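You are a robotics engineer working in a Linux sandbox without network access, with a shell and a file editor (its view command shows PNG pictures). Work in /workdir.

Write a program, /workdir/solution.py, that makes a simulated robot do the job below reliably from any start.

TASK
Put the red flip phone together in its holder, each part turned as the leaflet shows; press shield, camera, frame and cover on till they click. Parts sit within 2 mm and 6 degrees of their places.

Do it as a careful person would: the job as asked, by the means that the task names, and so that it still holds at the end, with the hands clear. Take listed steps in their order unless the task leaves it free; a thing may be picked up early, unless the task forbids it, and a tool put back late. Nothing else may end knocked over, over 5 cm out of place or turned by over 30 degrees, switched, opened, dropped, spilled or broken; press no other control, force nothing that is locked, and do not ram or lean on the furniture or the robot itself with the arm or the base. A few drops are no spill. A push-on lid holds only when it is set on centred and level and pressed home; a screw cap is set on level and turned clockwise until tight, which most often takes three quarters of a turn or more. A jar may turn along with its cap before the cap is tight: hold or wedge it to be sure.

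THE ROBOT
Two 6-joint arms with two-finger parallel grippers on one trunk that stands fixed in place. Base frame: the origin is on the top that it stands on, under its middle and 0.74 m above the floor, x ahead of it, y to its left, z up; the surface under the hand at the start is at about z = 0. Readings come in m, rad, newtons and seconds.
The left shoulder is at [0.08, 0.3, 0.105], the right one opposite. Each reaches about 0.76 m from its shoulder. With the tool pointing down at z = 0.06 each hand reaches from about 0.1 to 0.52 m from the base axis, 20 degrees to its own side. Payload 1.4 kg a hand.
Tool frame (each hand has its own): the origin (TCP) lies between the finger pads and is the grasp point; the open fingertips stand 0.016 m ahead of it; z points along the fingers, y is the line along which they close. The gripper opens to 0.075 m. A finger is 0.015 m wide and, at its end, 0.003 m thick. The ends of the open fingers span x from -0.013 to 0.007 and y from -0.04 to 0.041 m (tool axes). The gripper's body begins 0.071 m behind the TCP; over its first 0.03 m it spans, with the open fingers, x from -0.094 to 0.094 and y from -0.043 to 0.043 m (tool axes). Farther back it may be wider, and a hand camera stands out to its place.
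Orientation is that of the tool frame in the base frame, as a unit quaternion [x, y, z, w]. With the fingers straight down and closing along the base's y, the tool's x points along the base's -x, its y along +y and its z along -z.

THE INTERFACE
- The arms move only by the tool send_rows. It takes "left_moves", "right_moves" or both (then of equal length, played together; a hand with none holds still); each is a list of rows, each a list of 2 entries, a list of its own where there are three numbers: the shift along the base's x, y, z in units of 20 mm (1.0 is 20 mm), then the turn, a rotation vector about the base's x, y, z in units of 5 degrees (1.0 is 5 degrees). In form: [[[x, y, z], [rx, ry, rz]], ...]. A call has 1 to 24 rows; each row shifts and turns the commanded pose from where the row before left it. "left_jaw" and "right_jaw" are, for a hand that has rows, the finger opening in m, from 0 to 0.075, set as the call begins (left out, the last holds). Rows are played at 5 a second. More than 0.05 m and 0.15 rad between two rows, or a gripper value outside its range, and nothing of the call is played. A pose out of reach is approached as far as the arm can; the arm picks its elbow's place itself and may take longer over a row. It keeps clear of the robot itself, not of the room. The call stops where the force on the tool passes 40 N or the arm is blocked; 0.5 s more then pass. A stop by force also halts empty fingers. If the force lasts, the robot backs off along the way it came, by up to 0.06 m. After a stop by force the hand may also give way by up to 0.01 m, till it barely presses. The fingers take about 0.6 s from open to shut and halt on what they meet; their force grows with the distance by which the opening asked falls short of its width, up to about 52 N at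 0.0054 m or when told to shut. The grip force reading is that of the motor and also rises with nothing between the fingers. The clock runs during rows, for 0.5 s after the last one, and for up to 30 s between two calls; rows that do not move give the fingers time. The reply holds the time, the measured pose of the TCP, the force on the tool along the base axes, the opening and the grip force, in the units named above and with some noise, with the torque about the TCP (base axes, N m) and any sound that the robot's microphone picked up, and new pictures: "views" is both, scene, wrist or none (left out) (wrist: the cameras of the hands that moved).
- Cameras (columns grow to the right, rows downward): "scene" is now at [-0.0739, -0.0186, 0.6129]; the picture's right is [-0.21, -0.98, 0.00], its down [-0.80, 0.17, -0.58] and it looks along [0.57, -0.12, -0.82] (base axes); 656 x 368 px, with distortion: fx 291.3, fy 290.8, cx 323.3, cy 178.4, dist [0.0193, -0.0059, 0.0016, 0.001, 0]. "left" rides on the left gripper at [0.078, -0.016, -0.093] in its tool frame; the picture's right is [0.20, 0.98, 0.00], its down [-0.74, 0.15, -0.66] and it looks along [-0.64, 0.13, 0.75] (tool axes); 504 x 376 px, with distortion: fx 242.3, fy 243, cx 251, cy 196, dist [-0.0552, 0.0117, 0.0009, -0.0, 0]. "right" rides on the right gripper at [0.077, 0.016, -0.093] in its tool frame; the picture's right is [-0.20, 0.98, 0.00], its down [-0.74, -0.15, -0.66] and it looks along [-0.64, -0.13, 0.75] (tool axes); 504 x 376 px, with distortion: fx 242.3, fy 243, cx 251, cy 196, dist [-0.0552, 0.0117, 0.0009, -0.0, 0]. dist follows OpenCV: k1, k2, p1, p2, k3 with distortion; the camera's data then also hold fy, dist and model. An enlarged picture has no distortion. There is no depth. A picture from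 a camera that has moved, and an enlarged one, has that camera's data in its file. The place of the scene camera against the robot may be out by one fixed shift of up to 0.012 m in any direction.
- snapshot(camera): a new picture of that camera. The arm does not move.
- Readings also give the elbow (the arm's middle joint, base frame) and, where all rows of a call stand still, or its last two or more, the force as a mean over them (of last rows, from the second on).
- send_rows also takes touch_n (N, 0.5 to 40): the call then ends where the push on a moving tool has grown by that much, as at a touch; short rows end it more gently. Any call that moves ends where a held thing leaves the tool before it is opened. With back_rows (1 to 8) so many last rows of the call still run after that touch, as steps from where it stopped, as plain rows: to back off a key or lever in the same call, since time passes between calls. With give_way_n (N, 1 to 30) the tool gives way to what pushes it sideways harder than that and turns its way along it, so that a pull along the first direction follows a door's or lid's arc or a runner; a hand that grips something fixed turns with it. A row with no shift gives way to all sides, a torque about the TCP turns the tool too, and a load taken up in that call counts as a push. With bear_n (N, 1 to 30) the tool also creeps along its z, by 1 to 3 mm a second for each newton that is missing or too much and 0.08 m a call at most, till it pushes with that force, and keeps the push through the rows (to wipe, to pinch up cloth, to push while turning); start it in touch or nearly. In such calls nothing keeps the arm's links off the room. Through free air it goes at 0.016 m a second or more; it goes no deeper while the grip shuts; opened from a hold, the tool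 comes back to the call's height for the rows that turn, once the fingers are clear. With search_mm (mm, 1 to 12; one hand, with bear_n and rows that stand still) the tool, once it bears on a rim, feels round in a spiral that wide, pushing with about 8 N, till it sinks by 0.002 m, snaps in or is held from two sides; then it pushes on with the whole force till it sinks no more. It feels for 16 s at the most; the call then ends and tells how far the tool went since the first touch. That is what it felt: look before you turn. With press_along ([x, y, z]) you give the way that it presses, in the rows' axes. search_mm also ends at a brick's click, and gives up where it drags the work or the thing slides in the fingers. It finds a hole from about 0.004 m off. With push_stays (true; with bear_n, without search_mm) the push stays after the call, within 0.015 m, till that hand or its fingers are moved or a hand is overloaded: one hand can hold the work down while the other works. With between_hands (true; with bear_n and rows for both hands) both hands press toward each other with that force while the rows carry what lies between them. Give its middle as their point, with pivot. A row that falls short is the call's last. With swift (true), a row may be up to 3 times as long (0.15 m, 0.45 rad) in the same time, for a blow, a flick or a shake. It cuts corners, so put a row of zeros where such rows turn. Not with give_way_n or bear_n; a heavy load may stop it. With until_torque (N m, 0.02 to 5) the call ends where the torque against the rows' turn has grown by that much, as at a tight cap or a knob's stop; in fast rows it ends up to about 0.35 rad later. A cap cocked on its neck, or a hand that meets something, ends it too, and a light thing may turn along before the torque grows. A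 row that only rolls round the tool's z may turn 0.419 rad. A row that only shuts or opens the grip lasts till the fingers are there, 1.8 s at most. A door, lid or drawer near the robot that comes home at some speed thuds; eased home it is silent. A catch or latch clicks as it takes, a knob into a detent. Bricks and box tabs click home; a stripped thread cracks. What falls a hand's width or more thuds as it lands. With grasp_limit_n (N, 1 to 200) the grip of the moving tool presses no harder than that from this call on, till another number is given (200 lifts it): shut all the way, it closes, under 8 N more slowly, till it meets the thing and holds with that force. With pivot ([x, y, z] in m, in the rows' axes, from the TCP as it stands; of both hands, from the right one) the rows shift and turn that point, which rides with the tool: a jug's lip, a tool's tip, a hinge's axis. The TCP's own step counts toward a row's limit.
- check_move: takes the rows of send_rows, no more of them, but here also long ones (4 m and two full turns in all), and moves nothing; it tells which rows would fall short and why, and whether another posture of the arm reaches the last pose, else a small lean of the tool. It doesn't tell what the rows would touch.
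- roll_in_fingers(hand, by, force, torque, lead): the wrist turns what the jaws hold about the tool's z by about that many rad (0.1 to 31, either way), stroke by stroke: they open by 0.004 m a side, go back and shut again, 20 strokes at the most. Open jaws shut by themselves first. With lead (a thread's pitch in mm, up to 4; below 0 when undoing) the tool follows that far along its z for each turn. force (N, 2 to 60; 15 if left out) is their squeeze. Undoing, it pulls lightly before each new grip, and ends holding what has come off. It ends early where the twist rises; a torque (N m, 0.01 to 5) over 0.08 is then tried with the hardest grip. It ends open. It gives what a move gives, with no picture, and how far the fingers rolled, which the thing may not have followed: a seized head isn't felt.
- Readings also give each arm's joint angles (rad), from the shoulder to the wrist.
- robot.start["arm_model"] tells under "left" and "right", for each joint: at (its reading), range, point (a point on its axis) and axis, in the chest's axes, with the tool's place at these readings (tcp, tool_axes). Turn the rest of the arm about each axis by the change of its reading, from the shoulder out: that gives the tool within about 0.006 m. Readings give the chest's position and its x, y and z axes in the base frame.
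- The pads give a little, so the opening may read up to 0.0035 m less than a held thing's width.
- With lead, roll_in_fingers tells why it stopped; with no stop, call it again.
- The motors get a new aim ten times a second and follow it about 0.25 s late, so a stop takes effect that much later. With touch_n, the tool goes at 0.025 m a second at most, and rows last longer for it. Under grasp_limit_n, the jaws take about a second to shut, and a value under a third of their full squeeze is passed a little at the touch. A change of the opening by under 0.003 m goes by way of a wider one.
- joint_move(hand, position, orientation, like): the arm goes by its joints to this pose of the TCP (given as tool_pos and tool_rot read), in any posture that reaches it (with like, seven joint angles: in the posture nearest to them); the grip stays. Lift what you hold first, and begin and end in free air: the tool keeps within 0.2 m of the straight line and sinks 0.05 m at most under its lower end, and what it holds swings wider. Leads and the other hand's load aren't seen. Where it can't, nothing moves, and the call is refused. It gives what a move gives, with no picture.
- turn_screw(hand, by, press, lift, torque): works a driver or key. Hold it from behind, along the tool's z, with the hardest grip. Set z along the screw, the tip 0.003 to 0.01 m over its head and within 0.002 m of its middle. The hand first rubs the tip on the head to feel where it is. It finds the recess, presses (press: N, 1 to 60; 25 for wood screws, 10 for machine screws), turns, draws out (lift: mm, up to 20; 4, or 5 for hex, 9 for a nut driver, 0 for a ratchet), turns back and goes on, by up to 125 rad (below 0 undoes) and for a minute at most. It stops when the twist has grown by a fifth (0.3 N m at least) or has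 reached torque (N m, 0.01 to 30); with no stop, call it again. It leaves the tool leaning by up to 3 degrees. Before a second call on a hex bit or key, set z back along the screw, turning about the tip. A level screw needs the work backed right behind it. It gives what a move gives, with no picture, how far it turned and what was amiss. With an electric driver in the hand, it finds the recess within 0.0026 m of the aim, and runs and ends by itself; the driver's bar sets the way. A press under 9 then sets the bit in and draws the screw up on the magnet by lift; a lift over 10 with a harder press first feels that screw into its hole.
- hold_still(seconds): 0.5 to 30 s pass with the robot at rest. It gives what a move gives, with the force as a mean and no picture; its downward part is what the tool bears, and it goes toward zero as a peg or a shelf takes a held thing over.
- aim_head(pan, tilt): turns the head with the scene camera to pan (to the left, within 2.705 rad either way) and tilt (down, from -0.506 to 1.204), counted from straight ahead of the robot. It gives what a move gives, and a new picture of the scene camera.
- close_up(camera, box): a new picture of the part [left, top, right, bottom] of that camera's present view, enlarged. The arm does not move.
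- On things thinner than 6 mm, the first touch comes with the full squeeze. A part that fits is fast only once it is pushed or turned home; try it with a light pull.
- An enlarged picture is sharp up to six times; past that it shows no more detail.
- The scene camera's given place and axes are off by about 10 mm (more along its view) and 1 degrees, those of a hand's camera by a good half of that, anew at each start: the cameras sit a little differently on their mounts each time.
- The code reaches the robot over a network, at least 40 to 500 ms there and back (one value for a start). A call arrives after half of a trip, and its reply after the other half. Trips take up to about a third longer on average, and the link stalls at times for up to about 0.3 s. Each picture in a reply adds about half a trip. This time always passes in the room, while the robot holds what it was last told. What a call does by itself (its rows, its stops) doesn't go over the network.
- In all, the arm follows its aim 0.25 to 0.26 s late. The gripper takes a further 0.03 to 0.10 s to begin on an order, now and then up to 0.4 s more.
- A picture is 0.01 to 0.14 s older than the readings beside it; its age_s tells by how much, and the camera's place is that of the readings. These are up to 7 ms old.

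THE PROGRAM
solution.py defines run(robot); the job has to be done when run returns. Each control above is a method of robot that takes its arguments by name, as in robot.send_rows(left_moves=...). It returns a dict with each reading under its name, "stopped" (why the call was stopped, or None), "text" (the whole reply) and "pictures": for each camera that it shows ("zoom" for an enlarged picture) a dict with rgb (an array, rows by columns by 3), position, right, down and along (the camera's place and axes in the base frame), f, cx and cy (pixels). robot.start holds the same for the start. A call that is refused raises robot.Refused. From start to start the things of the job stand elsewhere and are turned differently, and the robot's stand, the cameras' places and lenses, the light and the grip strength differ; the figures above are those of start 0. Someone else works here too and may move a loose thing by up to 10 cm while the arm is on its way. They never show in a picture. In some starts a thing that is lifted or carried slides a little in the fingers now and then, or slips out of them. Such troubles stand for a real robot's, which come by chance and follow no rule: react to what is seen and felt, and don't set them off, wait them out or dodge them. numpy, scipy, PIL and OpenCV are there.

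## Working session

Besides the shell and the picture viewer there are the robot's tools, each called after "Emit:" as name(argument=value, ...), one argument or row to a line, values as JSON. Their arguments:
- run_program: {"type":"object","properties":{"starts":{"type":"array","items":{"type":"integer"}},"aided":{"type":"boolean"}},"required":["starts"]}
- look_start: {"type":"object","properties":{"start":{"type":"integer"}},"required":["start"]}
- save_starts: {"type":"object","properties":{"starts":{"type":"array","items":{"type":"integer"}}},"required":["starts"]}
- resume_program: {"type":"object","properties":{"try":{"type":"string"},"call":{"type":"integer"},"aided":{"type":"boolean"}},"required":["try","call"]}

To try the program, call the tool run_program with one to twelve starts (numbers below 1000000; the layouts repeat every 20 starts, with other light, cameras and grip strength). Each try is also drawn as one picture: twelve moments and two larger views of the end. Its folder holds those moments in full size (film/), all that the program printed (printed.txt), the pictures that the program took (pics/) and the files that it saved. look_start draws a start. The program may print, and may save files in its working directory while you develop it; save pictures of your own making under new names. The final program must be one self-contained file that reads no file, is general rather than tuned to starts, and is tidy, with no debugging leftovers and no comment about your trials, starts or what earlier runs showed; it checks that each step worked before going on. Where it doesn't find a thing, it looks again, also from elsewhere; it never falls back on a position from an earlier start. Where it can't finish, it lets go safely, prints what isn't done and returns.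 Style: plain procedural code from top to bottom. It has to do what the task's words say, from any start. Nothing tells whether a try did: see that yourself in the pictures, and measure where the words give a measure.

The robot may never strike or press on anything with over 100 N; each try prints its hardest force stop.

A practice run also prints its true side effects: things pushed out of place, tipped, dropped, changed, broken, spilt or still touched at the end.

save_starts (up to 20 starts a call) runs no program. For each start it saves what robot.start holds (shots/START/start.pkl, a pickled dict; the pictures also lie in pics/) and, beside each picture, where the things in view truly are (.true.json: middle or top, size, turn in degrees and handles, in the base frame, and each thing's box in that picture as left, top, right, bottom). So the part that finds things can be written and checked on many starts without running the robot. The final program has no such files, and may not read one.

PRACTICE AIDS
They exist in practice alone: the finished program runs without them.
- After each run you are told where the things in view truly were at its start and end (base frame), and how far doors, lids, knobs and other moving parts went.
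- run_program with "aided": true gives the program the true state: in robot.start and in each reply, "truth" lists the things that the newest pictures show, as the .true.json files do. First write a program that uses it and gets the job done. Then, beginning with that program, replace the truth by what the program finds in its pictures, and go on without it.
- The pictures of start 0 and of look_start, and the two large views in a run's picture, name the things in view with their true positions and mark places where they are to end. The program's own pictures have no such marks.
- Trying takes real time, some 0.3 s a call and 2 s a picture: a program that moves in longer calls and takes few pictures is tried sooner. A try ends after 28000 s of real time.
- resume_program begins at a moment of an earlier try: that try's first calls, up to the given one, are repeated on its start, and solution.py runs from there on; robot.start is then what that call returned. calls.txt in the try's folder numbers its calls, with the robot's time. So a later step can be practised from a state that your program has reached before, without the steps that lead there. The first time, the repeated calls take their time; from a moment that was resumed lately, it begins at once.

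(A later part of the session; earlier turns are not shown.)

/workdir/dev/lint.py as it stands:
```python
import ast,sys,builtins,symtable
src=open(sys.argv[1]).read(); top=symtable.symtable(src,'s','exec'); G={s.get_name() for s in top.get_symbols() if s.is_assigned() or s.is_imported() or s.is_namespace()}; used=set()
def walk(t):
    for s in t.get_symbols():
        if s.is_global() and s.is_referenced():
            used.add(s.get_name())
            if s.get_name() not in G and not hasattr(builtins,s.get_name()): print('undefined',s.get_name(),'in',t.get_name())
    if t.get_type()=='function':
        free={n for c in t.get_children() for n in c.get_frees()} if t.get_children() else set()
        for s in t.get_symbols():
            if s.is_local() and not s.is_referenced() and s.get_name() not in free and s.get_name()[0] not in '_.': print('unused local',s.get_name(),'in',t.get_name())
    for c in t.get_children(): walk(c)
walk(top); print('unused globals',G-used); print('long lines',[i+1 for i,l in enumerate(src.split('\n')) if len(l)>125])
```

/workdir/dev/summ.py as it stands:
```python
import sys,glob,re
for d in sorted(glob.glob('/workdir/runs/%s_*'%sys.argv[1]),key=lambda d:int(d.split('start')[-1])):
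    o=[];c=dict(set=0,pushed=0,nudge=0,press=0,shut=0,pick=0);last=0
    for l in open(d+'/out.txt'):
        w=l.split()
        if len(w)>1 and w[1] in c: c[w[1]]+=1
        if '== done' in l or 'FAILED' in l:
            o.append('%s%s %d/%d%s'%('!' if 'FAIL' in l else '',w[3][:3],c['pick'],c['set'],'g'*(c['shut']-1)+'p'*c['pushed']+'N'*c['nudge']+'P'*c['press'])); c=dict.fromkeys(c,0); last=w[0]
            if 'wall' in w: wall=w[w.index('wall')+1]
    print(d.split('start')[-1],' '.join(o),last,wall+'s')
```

Emit:
run_program(
  starts=[60,61,64,65,66,67,68,71,75,78,79,72],
)

```text
start 60: the program ran to its end; ended at 709 s after 483 calls; force stops 0; side effects: none; picture: runs/034_start60/film.png
truly, at the start (base frame, m): flip phone housing middle [0.221, 0.077, 0.007], turned 175.0 degrees; key mat middle [0.397, 0.161, 0.015], turned -99.0 degrees; circuit board middle [0.41, 0.24, 0.015], turned -99.0 degrees; sim card middle [0.376, -0.192, 0.013], turned -89.0 degrees; ringer middle [0.377, -0.242, 0.015], turned -89.0 degrees; flat battery middle [0.378, -0.301, 0.016], turned -89.0 degrees; shield can middle [0.374, -0.099, 0.014], turned -89.0 degrees; camera module middle [0.375, -0.147, 0.016], turned -89.0 degrees; middle frame middle [0.123, -0.116, 0.005], turned 134.0 degrees; battery cover middle [0.423, 0.323, 0.015], turned -99.0 degrees; wide parts rest middle [0.41, 0.24, 0.007], turned -99.0 degrees; narrow parts rest middle [0.376, -0.203, 0.007], turned -89.0 degrees; case hood middle [0.41, 0.565, 0.04], turned -90.0 degrees; leaflet middle [0.621, 0.039, 0.133], turned -89.0 degrees; contact plate middle [0.35, 0.685, 0.007], turned -90.0 degrees
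truly, at the end (base frame, m): flip phone housing middle [0.373, 0.029, 0.017], turned -90.0 degrees; key mat middle [0.357, 0.03, 0.02], turned -90.0 degrees; circuit board middle [0.37, 0.029, 0.024], turned -90.0 degrees; camera module middle [0.41, 0.016, 0.026], turned -92.0 degrees; middle frame middle [0.371, 0.03, 0.026], turned -90.0 degrees; battery cover middle [0.371, 0.03, 0.03], turned -89.0 degrees; wide parts rest middle [0.41, 0.24, 0.007], turned -99.0 degrees; narrow parts rest middle [0.376, -0.203, 0.007], turned -89.0 degrees; case hood middle [0.41, 0.565, 0.04], turned -90.0 degrees; usb board middle [0.46, 0.675, 0.02], turned -90.0 degrees; board rest middle [0.46, 0.675, 0.007], turned -90.0 degrees
The phone is put together.

start 61: the program ran to its end; ended at 881 s after 604 calls; force stops 0; side effects: none; picture: runs/034_start61/film.png
truly, at the start (base frame, m): flip phone housing middle [0.225, 0.014, 0.007], turned 30.0 degrees; key mat middle [0.322, 0.178, 0.015], turned -63.0 degrees; circuit board middle [0.285, 0.25, 0.015], turned -63.0 degrees; sim card middle [0.405, -0.15, 0.013], turned -101.0 degrees; ringer middle [0.395, -0.199, 0.015], turned -101.0 degrees; flat battery middle [0.385, -0.257, 0.016], turned -101.0 degrees; shield can middle [0.422, -0.059, 0.014], turned -101.0 degrees; camera module middle [0.413, -0.106, 0.016], turned -101.0 degrees; middle frame middle [0.175, -0.183, 0.005], turned 122.0 degrees; battery cover middle [0.246, 0.324, 0.015], turned -63.0 degrees; wide parts rest middle [0.285, 0.25, 0.007], turned -63.0 degrees; narrow parts rest middle [0.403, -0.161, 0.007], turned -101.0 degrees; case hood middle [0.41, 0.565, 0.04], turned -90.0 degrees; leaflet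 middle [0.616, -0.029, 0.133], turned -92.0 degrees; contact plate middle [0.35, 0.685, 0.007], turned -90.0 degrees
truly, at the end (base frame, m): flip phone housing middle [0.373, 0.029, 0.017], turned -90.0 degrees; key mat middle [0.356, 0.03, 0.02], turned -90.0 degrees; circuit board middle [0.371, 0.029, 0.024], turned -90.0 degrees; camera module middle [0.411, 0.016, 0.026], turned -89.0 degrees; middle frame middle [0.371, 0.03, 0.026], turned -90.0 degrees; battery cover middle [0.371, 0.03, 0.03], turned -90.0 degrees; wide parts rest middle [0.285, 0.25, 0.007], turned -63.0 degrees; case hood middle [0.41, 0.565, 0.04], turned -90.0 degrees; narrow parts rest middle [0.403, -0.161, 0.007], turned -101.0 degrees; contact plate middle [0.35, 0.685, 0.007], turned -90.0 degrees; usb board middle [0.46, 0.675, 0.02], turned -90.0 degrees; board rest middle [0.46, 0.675, 0.007], turned -90.0 degrees
The phone is put together.

start 64: the program ran to its end; ended at 1135 s after 647 calls; force stops 0; side effects: none; picture: runs/034_start64/film.png
truly, at the start (base frame, m): flip phone housing middle [0.223, -0.001, 0.007], turned 9.0 degrees; key mat middle [0.401, 0.201, 0.015], turned -72.0 degrees; circuit board middle [0.376, 0.277, 0.015], turned -72.0 degrees; sim card middle [0.436, -0.149, 0.013], turned -106.0 degrees; ringer middle [0.422, -0.197, 0.015], turned -106.0 degrees; flat battery middle [0.406, -0.254, 0.016], turned -106.0 degrees; shield can middle [0.462, -0.06, 0.014], turned -106.0 degrees; camera module middle [0.448, -0.106, 0.016], turned -106.0 degrees; middle frame middle [0.246, -0.309, 0.005], turned 22.0 degrees; battery cover middle [0.35, 0.357, 0.015], turned -72.0 degrees; wide parts rest middle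 [0.376, 0.277, 0.007], turned -72.0 degrees; narrow parts rest middle [0.433, -0.16, 0.007], turned -106.0 degrees; case hood middle [0.41, 0.565, 0.04], turned -90.0 degrees; leaflet middle [0.616, 0.0, 0.133], turned -92.0 degrees; board rest middle [0.46, 0.675, 0.007], turned -90.0 degrees; contact plate middle [0.35, 0.685, 0.007], turned -90.0 degrees
truly, at the end (base frame, m): flip phone housing middle [0.372, 0.03, 0.017], turned -90.0 degrees; key mat middle [0.355, 0.029, 0.02], turned -90.0 degrees; circuit board middle [0.369, 0.029, 0.024], turned -90.0 degrees; sim card middle [0.432, -0.162, 0.004], turned 74.0 degrees; ringer middle [0.422, -0.197, 0.015], turned -106.0 degrees; flat battery middle [0.406, -0.253, 0.016], turned -106.0 degrees; shield can middle [0.391, 0.035, 0.024], turned -90.0 degrees; middle frame middle [0.246, -0.309, 0.005], turned 22.0 degrees; battery cover middle [0.35, 0.357, 0.015], turned -72.0 degrees; wide parts rest middle [0.376, 0.277, 0.007], turned -72.0 degrees; case hood middle [0.41, 0.565, 0.04], turned -90.0 degrees; narrow parts rest middle [0.433, -0.159, 0.007], turned -106.0 degrees; usb board middle [0.46, 0.675, 0.02], turned -90.0 degrees; board rest middle [0.46, 0.675, 0.007], turned -90.0 degrees
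sim: the fingers have not shut on the sim
sim: the sim is not to be found within reach
sim: the sim is not to be found within reach
sim: the sim is not to be found within reach
sim: the sim is not to be found within reach
sim: the sim is not to be found within reach
sim: the sim is not to be found within reach
sim: the sim is not to be found within reach
sim: the sim is not to be found within reach
sim: the sim is not to be found within reach
sim: the sim is not to be found within reach
sim: the sim is not to be found within reach
the sim could not be fitted
Not fitted: sim, frame, ringer, battery, cover

start 65: the program ran to its end; ended at 965 s after 671 calls; force stops 0; side effects: none; picture: runs/034_start65/film.png
truly, at the start (base frame, m): flip phone housing middle [0.201, 0.073, 0.007], turned -92.0 degrees; key mat middle [0.359, 0.13, 0.015], turned -94.0 degrees; circuit board middle [0.364, 0.21, 0.015], turned -94.0 degrees; sim card middle [0.402, -0.22, 0.013], turned -89.0 degrees; ringer middle [0.402, -0.27, 0.015], turned -89.0 degrees; flat battery middle [0.403, -0.329, 0.016], turned -89.0 degrees; shield can middle [0.401, -0.127, 0.014], turned -89.0 degrees; camera module middle [0.401, -0.175, 0.016], turned -89.0 degrees; middle frame middle [0.273, -0.26, 0.005], turned 89.0 degrees; battery cover middle [0.37, 0.294, 0.015], turned -94.0 degrees; narrow parts rest middle [0.402, -0.231, 0.007], turned -89.0 degrees; wide parts rest middle [0.364, 0.21, 0.007], turned -94.0 degrees; case hood middle [0.36, 0.515, 0.04], turned -90.0 degrees; leaflet middle [0.568, 0.001, 0.133], turned -89.0 degrees; usb board middle [0.41, 0.625, 0.02], turned -90.0 degrees; board rest middle [0.41, 0.625, 0.007], turned -90.0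 degrees
truly, at the end (base frame, m): flip phone housing middle [0.323, -0.021, 0.017], turned -90.0 degrees; key mat middle [0.307, -0.021, 0.02], turned -90.0 degrees; circuit board middle [0.321, -0.021, 0.024], turned -90.0 degrees; camera module middle [0.361, -0.034, 0.026], turned -90.0 degrees; middle frame middle [0.321, -0.02, 0.026], turned -90.0 degrees; battery cover middle [0.321, -0.02, 0.03], turned -90.0 degrees; case hood middle [0.36, 0.515, 0.04], turned -90.0 degrees; wide parts rest middle [0.364, 0.21, 0.007], turned -94.0 degrees; narrow parts rest middle [0.401, -0.23, 0.007], turned -89.0 degrees; contact plate middle [0.3, 0.635, 0.007], turned -90.0 degrees; usb board middle [0.41, 0.625, 0.02], turned -90.0 degrees; board rest middle [0.41, 0.625, 0.007], turned -90.0 degrees
battery: stopped in row 11 (right hand): the held thing left the tool; the commanded pose 
battery: the battery is not in the hand as it was
battery: the fingers do not get round the battery
battery: the fingers do not get round the battery
battery: the fingers do not get round the battery
The phone is put together.

start 66: the program ran to its end; ended at 995 s after 566 calls; force stops 0; side effects: none; picture: runs/034_start66/film.png
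truly, at the start (base frame, m): flip phone housing middle [0.146, 0.069, 0.007], turned 121.0 degrees; key mat middle [0.349, 0.199, 0.015], turned -82.0 degrees; circuit board middle [0.338, 0.278, 0.015], turned -82.0 degrees; sim card middle [0.383, -0.115, 0.013], turned -85.0 degrees; ringer middle [0.388, -0.164, 0.015], turned -85.0 degrees; flat battery middle [0.393, -0.223, 0.016], turned -85.0 degrees; shield can middle [0.374, -0.022, 0.014], turned -85.0 degrees; middle frame middle [0.276, -0.074, 0.005], turned 176.0 degrees; battery cover middle [0.326, 0.361, 0.015], turned -82.0 degrees; wide parts rest middle [0.338, 0.278, 0.007], turned -82.0 degrees; narrow parts rest middle [0.384, -0.125, 0.007], turned -85.0 degrees; leaflet middle [0.569, 0.059, 0.133], turned -92.0 degrees; case hood middle [0.36, 0.615, 0.04], turned -90.0 degrees; usb board middle [0.41, 0.725, 0.02], turned -90.0 degrees; board rest middle [0.41, 0.725, 0.007], turned -90.0 degrees
truly, at the end (base frame, m): flip phone housing middle [0.323, 0.079, 0.017], turned -90.0 degrees; key mat middle [0.307, 0.079, 0.02], turned -90.0 degrees; circuit board middle [0.32, 0.079, 0.024], turned -90.0 degrees; camera module middle [0.36, 0.066, 0.026], turned -92.0 degrees; middle frame middle [0.321, 0.08, 0.026], turned -90.0 degrees; battery cover middle [0.321, 0.08, 0.03], turned -90.0 degrees; wide parts rest middle [0.338, 0.278, 0.007], turned -82.0 degrees; case hood middle [0.36, 0.615, 0.04], turned -90.0 degrees; narrow parts rest middle [0.384, -0.125, 0.007], turned -85.0 degrees; leaflet middle [0.569, 0.059, 0.133], turned -92.0 degrees
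key mat: the key mat is not in the hand as it was
key mat: stopped in row 1 (left hand): the held thing left the tool; the commanded pose is
key mat: the key mat is not in the hand as it was
The phone is put together.

start 67: the program ran to its end; ended at 1021 s after 583 calls; force stops 0; side effects: none; picture: runs/034_start67/film.png
truly, at the start (base frame, m): flip phone housing middle [0.229, 0.044, 0.007], turned 37.0 degrees; key mat middle [0.314, 0.19, 0.015], turned -87.0 degrees; circuit board middle [0.31, 0.27, 0.015], turned -87.0 degrees; sim card middle [0.447, -0.221, 0.013], turned -98.0 degrees; ringer middle [0.44, -0.27, 0.015], turned -98.0 degrees; flat battery middle [0.432, -0.329, 0.016], turned -98.0 degrees; shield can middle [0.46, -0.129, 0.014], turned -98.0 degrees; camera module middle [0.453, -0.176, 0.016], turned -98.0 degrees; middle frame middle [0.307, -0.21, 0.005], turned -107.0 degrees; battery cover middle [0.305, 0.354, 0.015], turned -87.0 degrees; narrow parts rest middle [0.446, -0.232, 0.007], turned -98.0 degrees; wide parts rest middle [0.31, 0.27, 0.007], turned -87.0 degrees; case hood middle [0.41, 0.565, 0.04], turned -90.0 degrees; leaflet middle [0.626, 0.081, 0.133], turned -91.0 degrees; contact plate middle [0.35, 0.685, 0.007], turned -90.0 degrees
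truly, at the end (base frame, m): flip phone housing middle [0.373, 0.03, 0.017], turned -90.0 degrees; key mat middle [0.356, 0.029, 0.02], turned -90.0 degrees; circuit board middle [0.371, 0.03, 0.024], turned -90.0 degrees; camera module middle [0.411, 0.017, 0.026], turned -88.0 degrees; middle frame middle [0.37, 0.03, 0.026], turned -90.0 degrees; battery cover middle [0.37, 0.03, 0.03], turned -90.0 degrees; wide parts rest middle [0.31, 0.27, 0.007], turned -87.0 degrees; narrow parts rest middle [0.446, -0.232, 0.007], turned -98.0 degrees; case hood middle [0.41, 0.565, 0.04], turned -90.0 degrees; usb board middle [0.46, 0.675, 0.02], turned -90.0 degrees; board rest middle [0.46, 0.675, 0.007], turned -90.0 degrees; leaflet middle [0.626, 0.081, 0.133], turned -91.0 degrees
The phone is put together.

start 68: the program ran to its end; ended at 1278 s after 735 calls; force stops 0; side effects: none; picture: runs/034_start68/film.png
truly, at the start (base frame, m): flip phone housing middle [0.224, -0.007, 0.007], turned -28.0 degrees; key mat middle [0.226, 0.202, 0.015], turned -123.0 degrees; circuit board middle [0.269, 0.269, 0.015], turned -123.0 degrees; sim card middle [0.409, -0.127, 0.013], turned -110.0 degrees; ringer middle [0.392, -0.173, 0.015], turned -110.0 degrees; flat battery middle [0.372, -0.229, 0.016], turned -110.0 degrees; shield can middle [0.441, -0.039, 0.014], turned -110.0 degrees; camera module middle [0.424, -0.084, 0.016], turned -110.0 degrees; middle frame middle [0.258, -0.23, 0.005], turned 63.0 degrees; battery cover middle [0.315, 0.34, 0.015], turned -123.0 degrees; wide parts rest middle [0.269, 0.269, 0.007], turned -123.0 degrees; narrow parts rest middle [0.405, -0.137, 0.007], turned -110.0 degrees; leaflet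 middle [0.615, 0.11, 0.133], turned -89.0 degrees; case hood middle [0.41, 0.615, 0.04], turned -90.0 degrees
truly, at the end (base frame, m): flip phone housing middle [0.373, 0.079, 0.017], turned -90.0 degrees; circuit board middle [0.37, 0.08, 0.024], turned -90.0 degrees; camera module middle [0.41, 0.067, 0.026], turned -91.0 degrees; middle frame middle [0.371, 0.08, 0.026], turned -90.0 degrees; battery cover middle [0.371, 0.08, 0.03], turned -90.0 degrees; wide parts rest middle [0.269, 0.269, 0.007], turned -123.0 degrees; narrow parts rest middle [0.405, -0.137, 0.007], turned -110.0 degrees; case hood middle [0.41, 0.615, 0.04], turned -90.0 degrees; leaflet middle [0.615, 0.11, 0.133], turned -89.0 degrees; board rest middle [0.46, 0.725, 0.007], turned -90.0 degrees
camera: the arm fell short
camera: the holder is not in sight
ringer: the arm fell short
ringer: the arm fell short
battery: stopped in row 8 (right hand): the held thing left the tool; the commanded pose i
The phone is put together.

start 71: the program ran to its end; ended at 814 s after 557 calls; force stops 0; side effects: none; picture: runs/034_start71/film.png
truly, at the start (base frame, m): flip phone housing middle [0.283, -0.091, 0.007], turned -14.0 degrees; key mat middle [0.315, 0.161, 0.015], turned -68.0 degrees; circuit board middle [0.285, 0.235, 0.015], turned -68.0 degrees; sim card middle [0.454, -0.181, 0.013], turned -83.0 degrees; ringer middle [0.46, -0.231, 0.015], turned -83.0 degrees; flat battery middle [0.467, -0.289, 0.016], turned -83.0 degrees; shield can middle [0.443, -0.089, 0.014], turned -83.0 degrees; camera module middle [0.449, -0.136, 0.016], turned -83.0 degrees; middle frame middle [0.294, -0.299, 0.005], turned 68.0 degrees; battery cover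 middle [0.253, 0.313, 0.015], turned -68.0 degrees; narrow parts rest middle [0.456, -0.192, 0.007], turned -83.0 degrees; wide parts rest middle [0.285, 0.235, 0.007], turned -68.0 degrees; case hood middle [0.41, 0.565, 0.04], turned -90.0 degrees; leaflet middle [0.629, 0.03, 0.133], turned -90.0 degrees; contact plate middle [0.35, 0.685, 0.007], turned -90.0 degrees
truly, at the end (base frame, m): flip phone housing middle [0.373, 0.03, 0.017], turned -90.0 degrees; key mat middle [0.356, 0.03, 0.02], turned -90.0 degrees; circuit board middle [0.371, 0.03, 0.024], turned -90.0 degrees; camera module middle [0.411, 0.017, 0.026], turned -92.0 degrees; middle frame middle [0.37, 0.03, 0.026], turned -90.0 degrees; battery cover middle [0.37, 0.03, 0.03], turned -90.0 degrees; wide parts rest middle [0.285, 0.235, 0.007], turned -68.0 degrees; case hood middle [0.41, 0.565, 0.04], turned -90.0 degrees; narrow parts rest middle [0.456, -0.192, 0.007], turned -83.0 degrees; contact plate middle [0.35, 0.685, 0.007], turned -90.0 degrees; usb board middle [0.46, 0.675, 0.02], turned -90.0 degrees; board rest middle [0.46, 0.675, 0.007], turned -90.0 degrees
ringer: the fingers have not shut on the ringer
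The phone is put together.

start 75: the program ran to its end; ended at 1026 s after 659 calls; force stops 0; side effects: none; picture: runs/034_start75/film.png
truly, at the start (base frame, m): flip phone housing middle [0.297, -0.131, 0.007], turned 100.0 degrees; key mat middle [0.365, 0.23, 0.015], turned -101.0 degrees; circuit board middle [0.381, 0.309, 0.015], turned -101.0 degrees; sim card middle [0.466, -0.099, 0.013], turned -89.0 degrees; ringer middle [0.466, -0.149, 0.015], turned -89.0 degrees; flat battery middle [0.466, -0.208, 0.016], turned -89.0 degrees; shield can middle [0.465, -0.006, 0.014], turned -89.0 degrees; camera module middle [0.465, -0.054, 0.016], turned -89.0 degrees; middle frame middle [0.188, 0.012, 0.005], turned -60.0 degrees; battery cover middle [0.397, 0.391, 0.015], turned -101.0 degrees; wide parts rest middle [0.381, 0.309, 0.007], turned -101.0 degrees; narrow parts rest middle [0.466, -0.11, 0.007], turned -89.0 degrees; leaflet middle [0.616, 0.143, 0.133], turned -88.0 degrees; case hood middle [0.41, 0.615, 0.04], turned -90.0 degrees; usb board middle [0.46, 0.725, 0.02], turned -90.0 degrees
truly, at the end (base frame, m): flip phone housing middle [0.373, 0.08, 0.017], turned -90.0 degrees; key mat middle [0.357, 0.08, 0.02], turned -90.0 degrees; circuit board middle [0.371, 0.08, 0.024], turned -90.0 degrees; camera module middle [0.411, 0.067, 0.026], turned -90.0 degrees; middle frame middle [0.37, 0.08, 0.026], turned -90.0 degrees; battery cover middle [0.37, 0.08, 0.03], turned -90.0 degrees; wide parts rest middle [0.381, 0.309, 0.007], turned -101.0 degrees; case hood middle [0.41, 0.615, 0.04], turned -90.0 degrees; narrow parts rest middle [0.466, -0.11, 0.007], turned -89.0 degrees; leaflet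 middle [0.616, 0.143, 0.133], turned -88.0 degrees; usb board middle [0.46, 0.725, 0.02], turned -90.0 degrees; board rest middle [0.46, 0.725, 0.007], turned -90.0 degrees
camera: the arm fell short
ringer: the arm fell short
The phone is put together.

start 78: the program ran to its end; ended at 779 s after 544 calls; force stops 0; side effects: none; picture: runs/034_start78/film.png
truly, at the start (base frame, m): flip phone housing middle [0.196, -0.033, 0.007], turned 33.0 degrees; key mat middle [0.344, 0.211, 0.015], turned -64.0 degrees; circuit board middle [0.309, 0.283, 0.015], turned -64.0 degrees; sim card middle [0.412, -0.096, 0.013], turned -87.0 degrees; ringer middle [0.415, -0.146, 0.015], turned -87.0 degrees; flat battery middle [0.418, -0.204, 0.016], turned -87.0 degrees; shield can middle [0.408, -0.003, 0.014], turned -87.0 degrees; camera module middle [0.41, -0.051, 0.016], turned -87.0 degrees; middle frame middle [0.294, -0.236, 0.005], turned -21.0 degrees; battery cover middle [0.271, 0.358, 0.015], turned -64.0 degrees; wide parts rest middle [0.309, 0.283, 0.007], turned -64.0 degrees; narrow parts rest middle [0.413, -0.107, 0.007], turned -87.0 degrees; leaflet middle [0.569, 0.039, 0.133], turned -90.0 degrees; case hood middle [0.36, 0.615, 0.04], turned -90.0 degrees; usb board middle [0.41, 0.725, 0.02], turned -90.0 degrees; board rest middle [0.41, 0.725, 0.007], turned -90.0 degrees
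truly, at the end (base frame, m): flip phone housing middle [0.323, 0.08, 0.017], turned -90.0 degrees; key mat middle [0.306, 0.08, 0.02], turned -90.0 degrees; circuit board middle [0.321, 0.08, 0.024], turned -90.0 degrees; camera module middle [0.361, 0.067, 0.026], turned -90.0 degrees; middle frame middle [0.32, 0.08, 0.026], turned -90.0 degrees; battery cover middle [0.32, 0.08, 0.03], turned -90.0 degrees; wide parts rest middle [0.309, 0.283, 0.007], turned -64.0 degrees; case hood middle [0.36, 0.615, 0.04], turned -90.0 degrees; narrow parts rest middle [0.413, -0.107, 0.007], turned -87.0 degrees; leaflet middle [0.569, 0.039, 0.133], turned -90.0 degrees
The phone is put together.

start 79: the program ran to its end; ended at 1085 s after 656 calls; force stops 0; side effects: none; picture: runs/034_start79/film.png
truly, at the start (base frame, m): flip phone housing middle [0.265, -0.316, 0.007], turned 76.0 degrees; key mat middle [0.272, 0.093, 0.015], turned -72.0 degrees; circuit board middle [0.247, 0.169, 0.015], turned -72.0 degrees; sim card middle [0.414, -0.256, 0.013], turned -90.0 degrees; ringer middle [0.414, -0.306, 0.015], turned -90.0 degrees; flat battery middle [0.415, -0.365, 0.016], turned -90.0 degrees; shield can middle [0.413, -0.163, 0.014], turned -90.0 degrees; camera module middle [0.414, -0.211, 0.016], turned -90.0 degrees; middle frame middle [0.228, -0.189, 0.005], turned -176.0 degrees; battery cover middle [0.222, 0.249, 0.015], turned -72.0 degrees; narrow parts rest middle [0.414, -0.267, 0.007], turned -90.0 degrees; case hood middle [0.36, 0.465, 0.04], turned -90.0 degrees; wide parts rest middle [0.247, 0.169, 0.007], turned -72.0 degrees; leaflet middle [0.571, -0.058, 0.133], turned -89.0 degrees; usb board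 middle [0.41, 0.575, 0.02], turned -90.0 degrees; board rest middle [0.41, 0.575, 0.007], turned -90.0 degrees
truly, at the end (base frame, m): flip phone housing middle [0.323, -0.071, 0.017], turned -90.0 degrees; camera module middle [0.361, -0.084, 0.026], turned -91.0 degrees; middle frame middle [0.321, -0.07, 0.026], turned -90.0 degrees; battery cover middle [0.321, -0.07, 0.03], turned -90.0 degrees; case hood middle [0.36, 0.465, 0.04], turned -90.0 degrees; narrow parts rest middle [0.414, -0.267, 0.007], turned -90.0 degrees; wide parts rest middle [0.247, 0.169, 0.007], turned -72.0 degrees; contact plate middle [0.3, 0.585, 0.007], turned -90.0 degrees; usb board middle [0.41, 0.575, 0.02], turned -90.0 degrees; board rest middle [0.41, 0.575, 0.007], turned -90.0 degrees; leaflet middle [0.571, -0.058, 0.133], turned -89.0 degrees
sim: the fingers have not shut on the sim
The phone is put together.

start 72: the program ran to its end; ended at 1005 s after 599 calls; force stops 0; side effects: none; picture: runs/034_start72/film.png
truly, at the start (base frame, m): flip phone housing middle [0.245, 0.123, 0.007], turned -10.0 degrees; key mat middle [0.398, 0.154, 0.015], turned -100.0 degrees; circuit board middle [0.411, 0.233, 0.015], turned -100.0 degrees; sim card middle [0.463, -0.175, 0.013], turned -89.0 degrees; ringer middle [0.463, -0.225, 0.015], turned -89.0 degrees; flat battery middle [0.464, -0.284, 0.016], turned -89.0 degrees; shield can middle [0.462, -0.082, 0.014], turned -89.0 degrees; camera module middle [0.462, -0.13, 0.016], turned -89.0 degrees; middle frame middle [0.252, -0.299, 0.005], turned 2.0 degrees; battery cover middle [0.425, 0.316, 0.015], turned -100.0 degrees; wide parts rest middle [0.411, 0.233, 0.007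], turned -100.0 degrees; narrow parts rest middle [0.463, -0.186, 0.007], turned -89.0 degrees; case hood middle [0.41, 0.565, 0.04], turned -90.0 degrees; leaflet middle [0.612, 0.037, 0.133], turned -91.0 degrees; contact plate middle [0.35, 0.685, 0.007], turned -90.0 degrees
truly, at the end (base frame, m): flip phone housing middle [0.373, 0.029, 0.017], turned -90.0 degrees; key mat middle [0.356, 0.029, 0.02], turned -90.0 degrees; circuit board middle [0.37, 0.029, 0.024], turned -90.0 degrees; camera module middle [0.41, 0.016, 0.026], turned -91.0 degrees; middle frame middle [0.371, 0.03, 0.026], turned -90.0 degrees; battery cover middle [0.371, 0.03, 0.03], turned -90.0 degrees; wide parts rest middle [0.411, 0.233, 0.007], turned -100.0 degrees; case hood middle [0.41, 0.565, 0.04], turned -90.0 degrees; narrow parts rest middle [0.463, -0.186, 0.007], turned -89.0 degrees; usb board middle [0.46, 0.675, 0.02], turned -90.0 degrees; board rest middle [0.46, 0.675, 0.007], turned -90.0 degrees
The phone is put together.
```

```bash
cd /workdir && cat final.sh build.sh && wc -l src/*.py && ./final.sh tmp/final.py && python3 dev/lint.py tmp/final.py | head -40; cd dev && python3 summ.py 034 | head -120
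```

```text
#!/bin/sh
cat src/*.py | grep -v -E '^\s*note\(|# note$' | sed -e :a -e '/^\n*$/{$d;N;ba' -e '}' > ${1:-solution.py}
#!/bin/sh
# ./build.sh [dev files...]  -> solution.py
cd /workdir; cat src/*.py "$@" > solution.py; python3 -m py_compile solution.py
   69 src/10_geom.py
   87 src/20_shapes.py
  132 src/30_models.py
  175 src/40_vision.py
  178 src/50_arm.py
  134 src/60_look.py
  646 src/70_work.py
 1421 total
unused local z in line
unused local tone in line
unused local side in line
unused local dx in line
unused local dy in line
unused local z in outline
unused local tone in outline
unused local side in outline
unused local step in outline
unused local x in circle
unused local y in circle
unused local radius in circle
unused local z in circle
unused local tone in circle
unused local side in circle
unused local length in make_thing
unused local width in make_thing
unused local height in make_thing
unused local layer in fit
unused local side in look
unused local left in survey
unused local top in survey
unused local height in spot
unused local turns in spot
unused local guess in sight
unused local turns in sight
unused local deviation in track
unused local job in waiting
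unused local T in look_around
unused globals {'run'}
long lines [235]
60 hou 5/4 key 5/6 boa 5/5 shi 4/4P cam 4/5P sim 5/5 fra 6/3P rin 4/10 bat 4/5 cov 5/4P 482 1291s
61 hou 4/5 key 5/5 boa 5/9 shi 6/6 cam 5/28P sim 5/9 fra 10/5gP rin 4/6 bat 7/4p cov 6/4P 603 1699s
64 hou 5/4p key 6/9 boa 7/15 shi 4/4 cam 11/3P 280 832s
65 hou 5/3 key 5/5 boa 5/15 shi 4/12P cam 5/11P sim 6/11 fra 11/3gP rin 6/6 bat 25/8g cov 5/4P 669 1785s
66 hou 4/4 key 10/6g boa 7/9 shi 10/4pP cam 6/3P sim 4/8N fra 8/4P rin 5/10 bat 4/5 cov 5/4P 565 1710s
67 hou 6/5 key 6/13 boa 5/5N shi 7/4p cam 16/9g sim 8/10 fra 7/3P rin 8/8 bat 5/7 cov 4/4P 581 1756s
68 hou 4/4 key 4/4 boa 7/4 shi 6/4 cam 15/11gPP sim 5/13 fra 9/6gP rin 5/11 bat 4/15pppN cov 4/23P 734 2307s
71 hou 4/4 key 5/6 boa 6/6 shi 7/4P cam 6/4 sim 6/10 fra 9/4gP rin 13/11g bat 8/3p cov 5/3P 555 1448s
72 hou 5/3p key 6/14 boa 5/10 shi 9/8P cam 5/6PP sim 5/8N fra 5/4pP rin 4/7 bat 6/5 cov 6/5P 598 1771s
75 hou 9/4g key 4/7 boa 4/7 shi 6/8P cam 5/9P sim 7/13NNNN fra 5/5P rin 6/12 bat 4/9 cov 4/7P 658 1925s
78 hou 5/4 key 5/6 boa 6/8 shi 6/4 cam 7/6P sim 7/7 fra 6/5P rin 6/19 bat 6/4 cov 5/5P 543 1446s
79 hou 9/3g key 4/6 boa 5/12 shi 4/5P cam 4/3PP sim 15/7gNNNN fra 4/3P rin 4/4NN bat 4/8 cov 4/6P 654 1905s
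```

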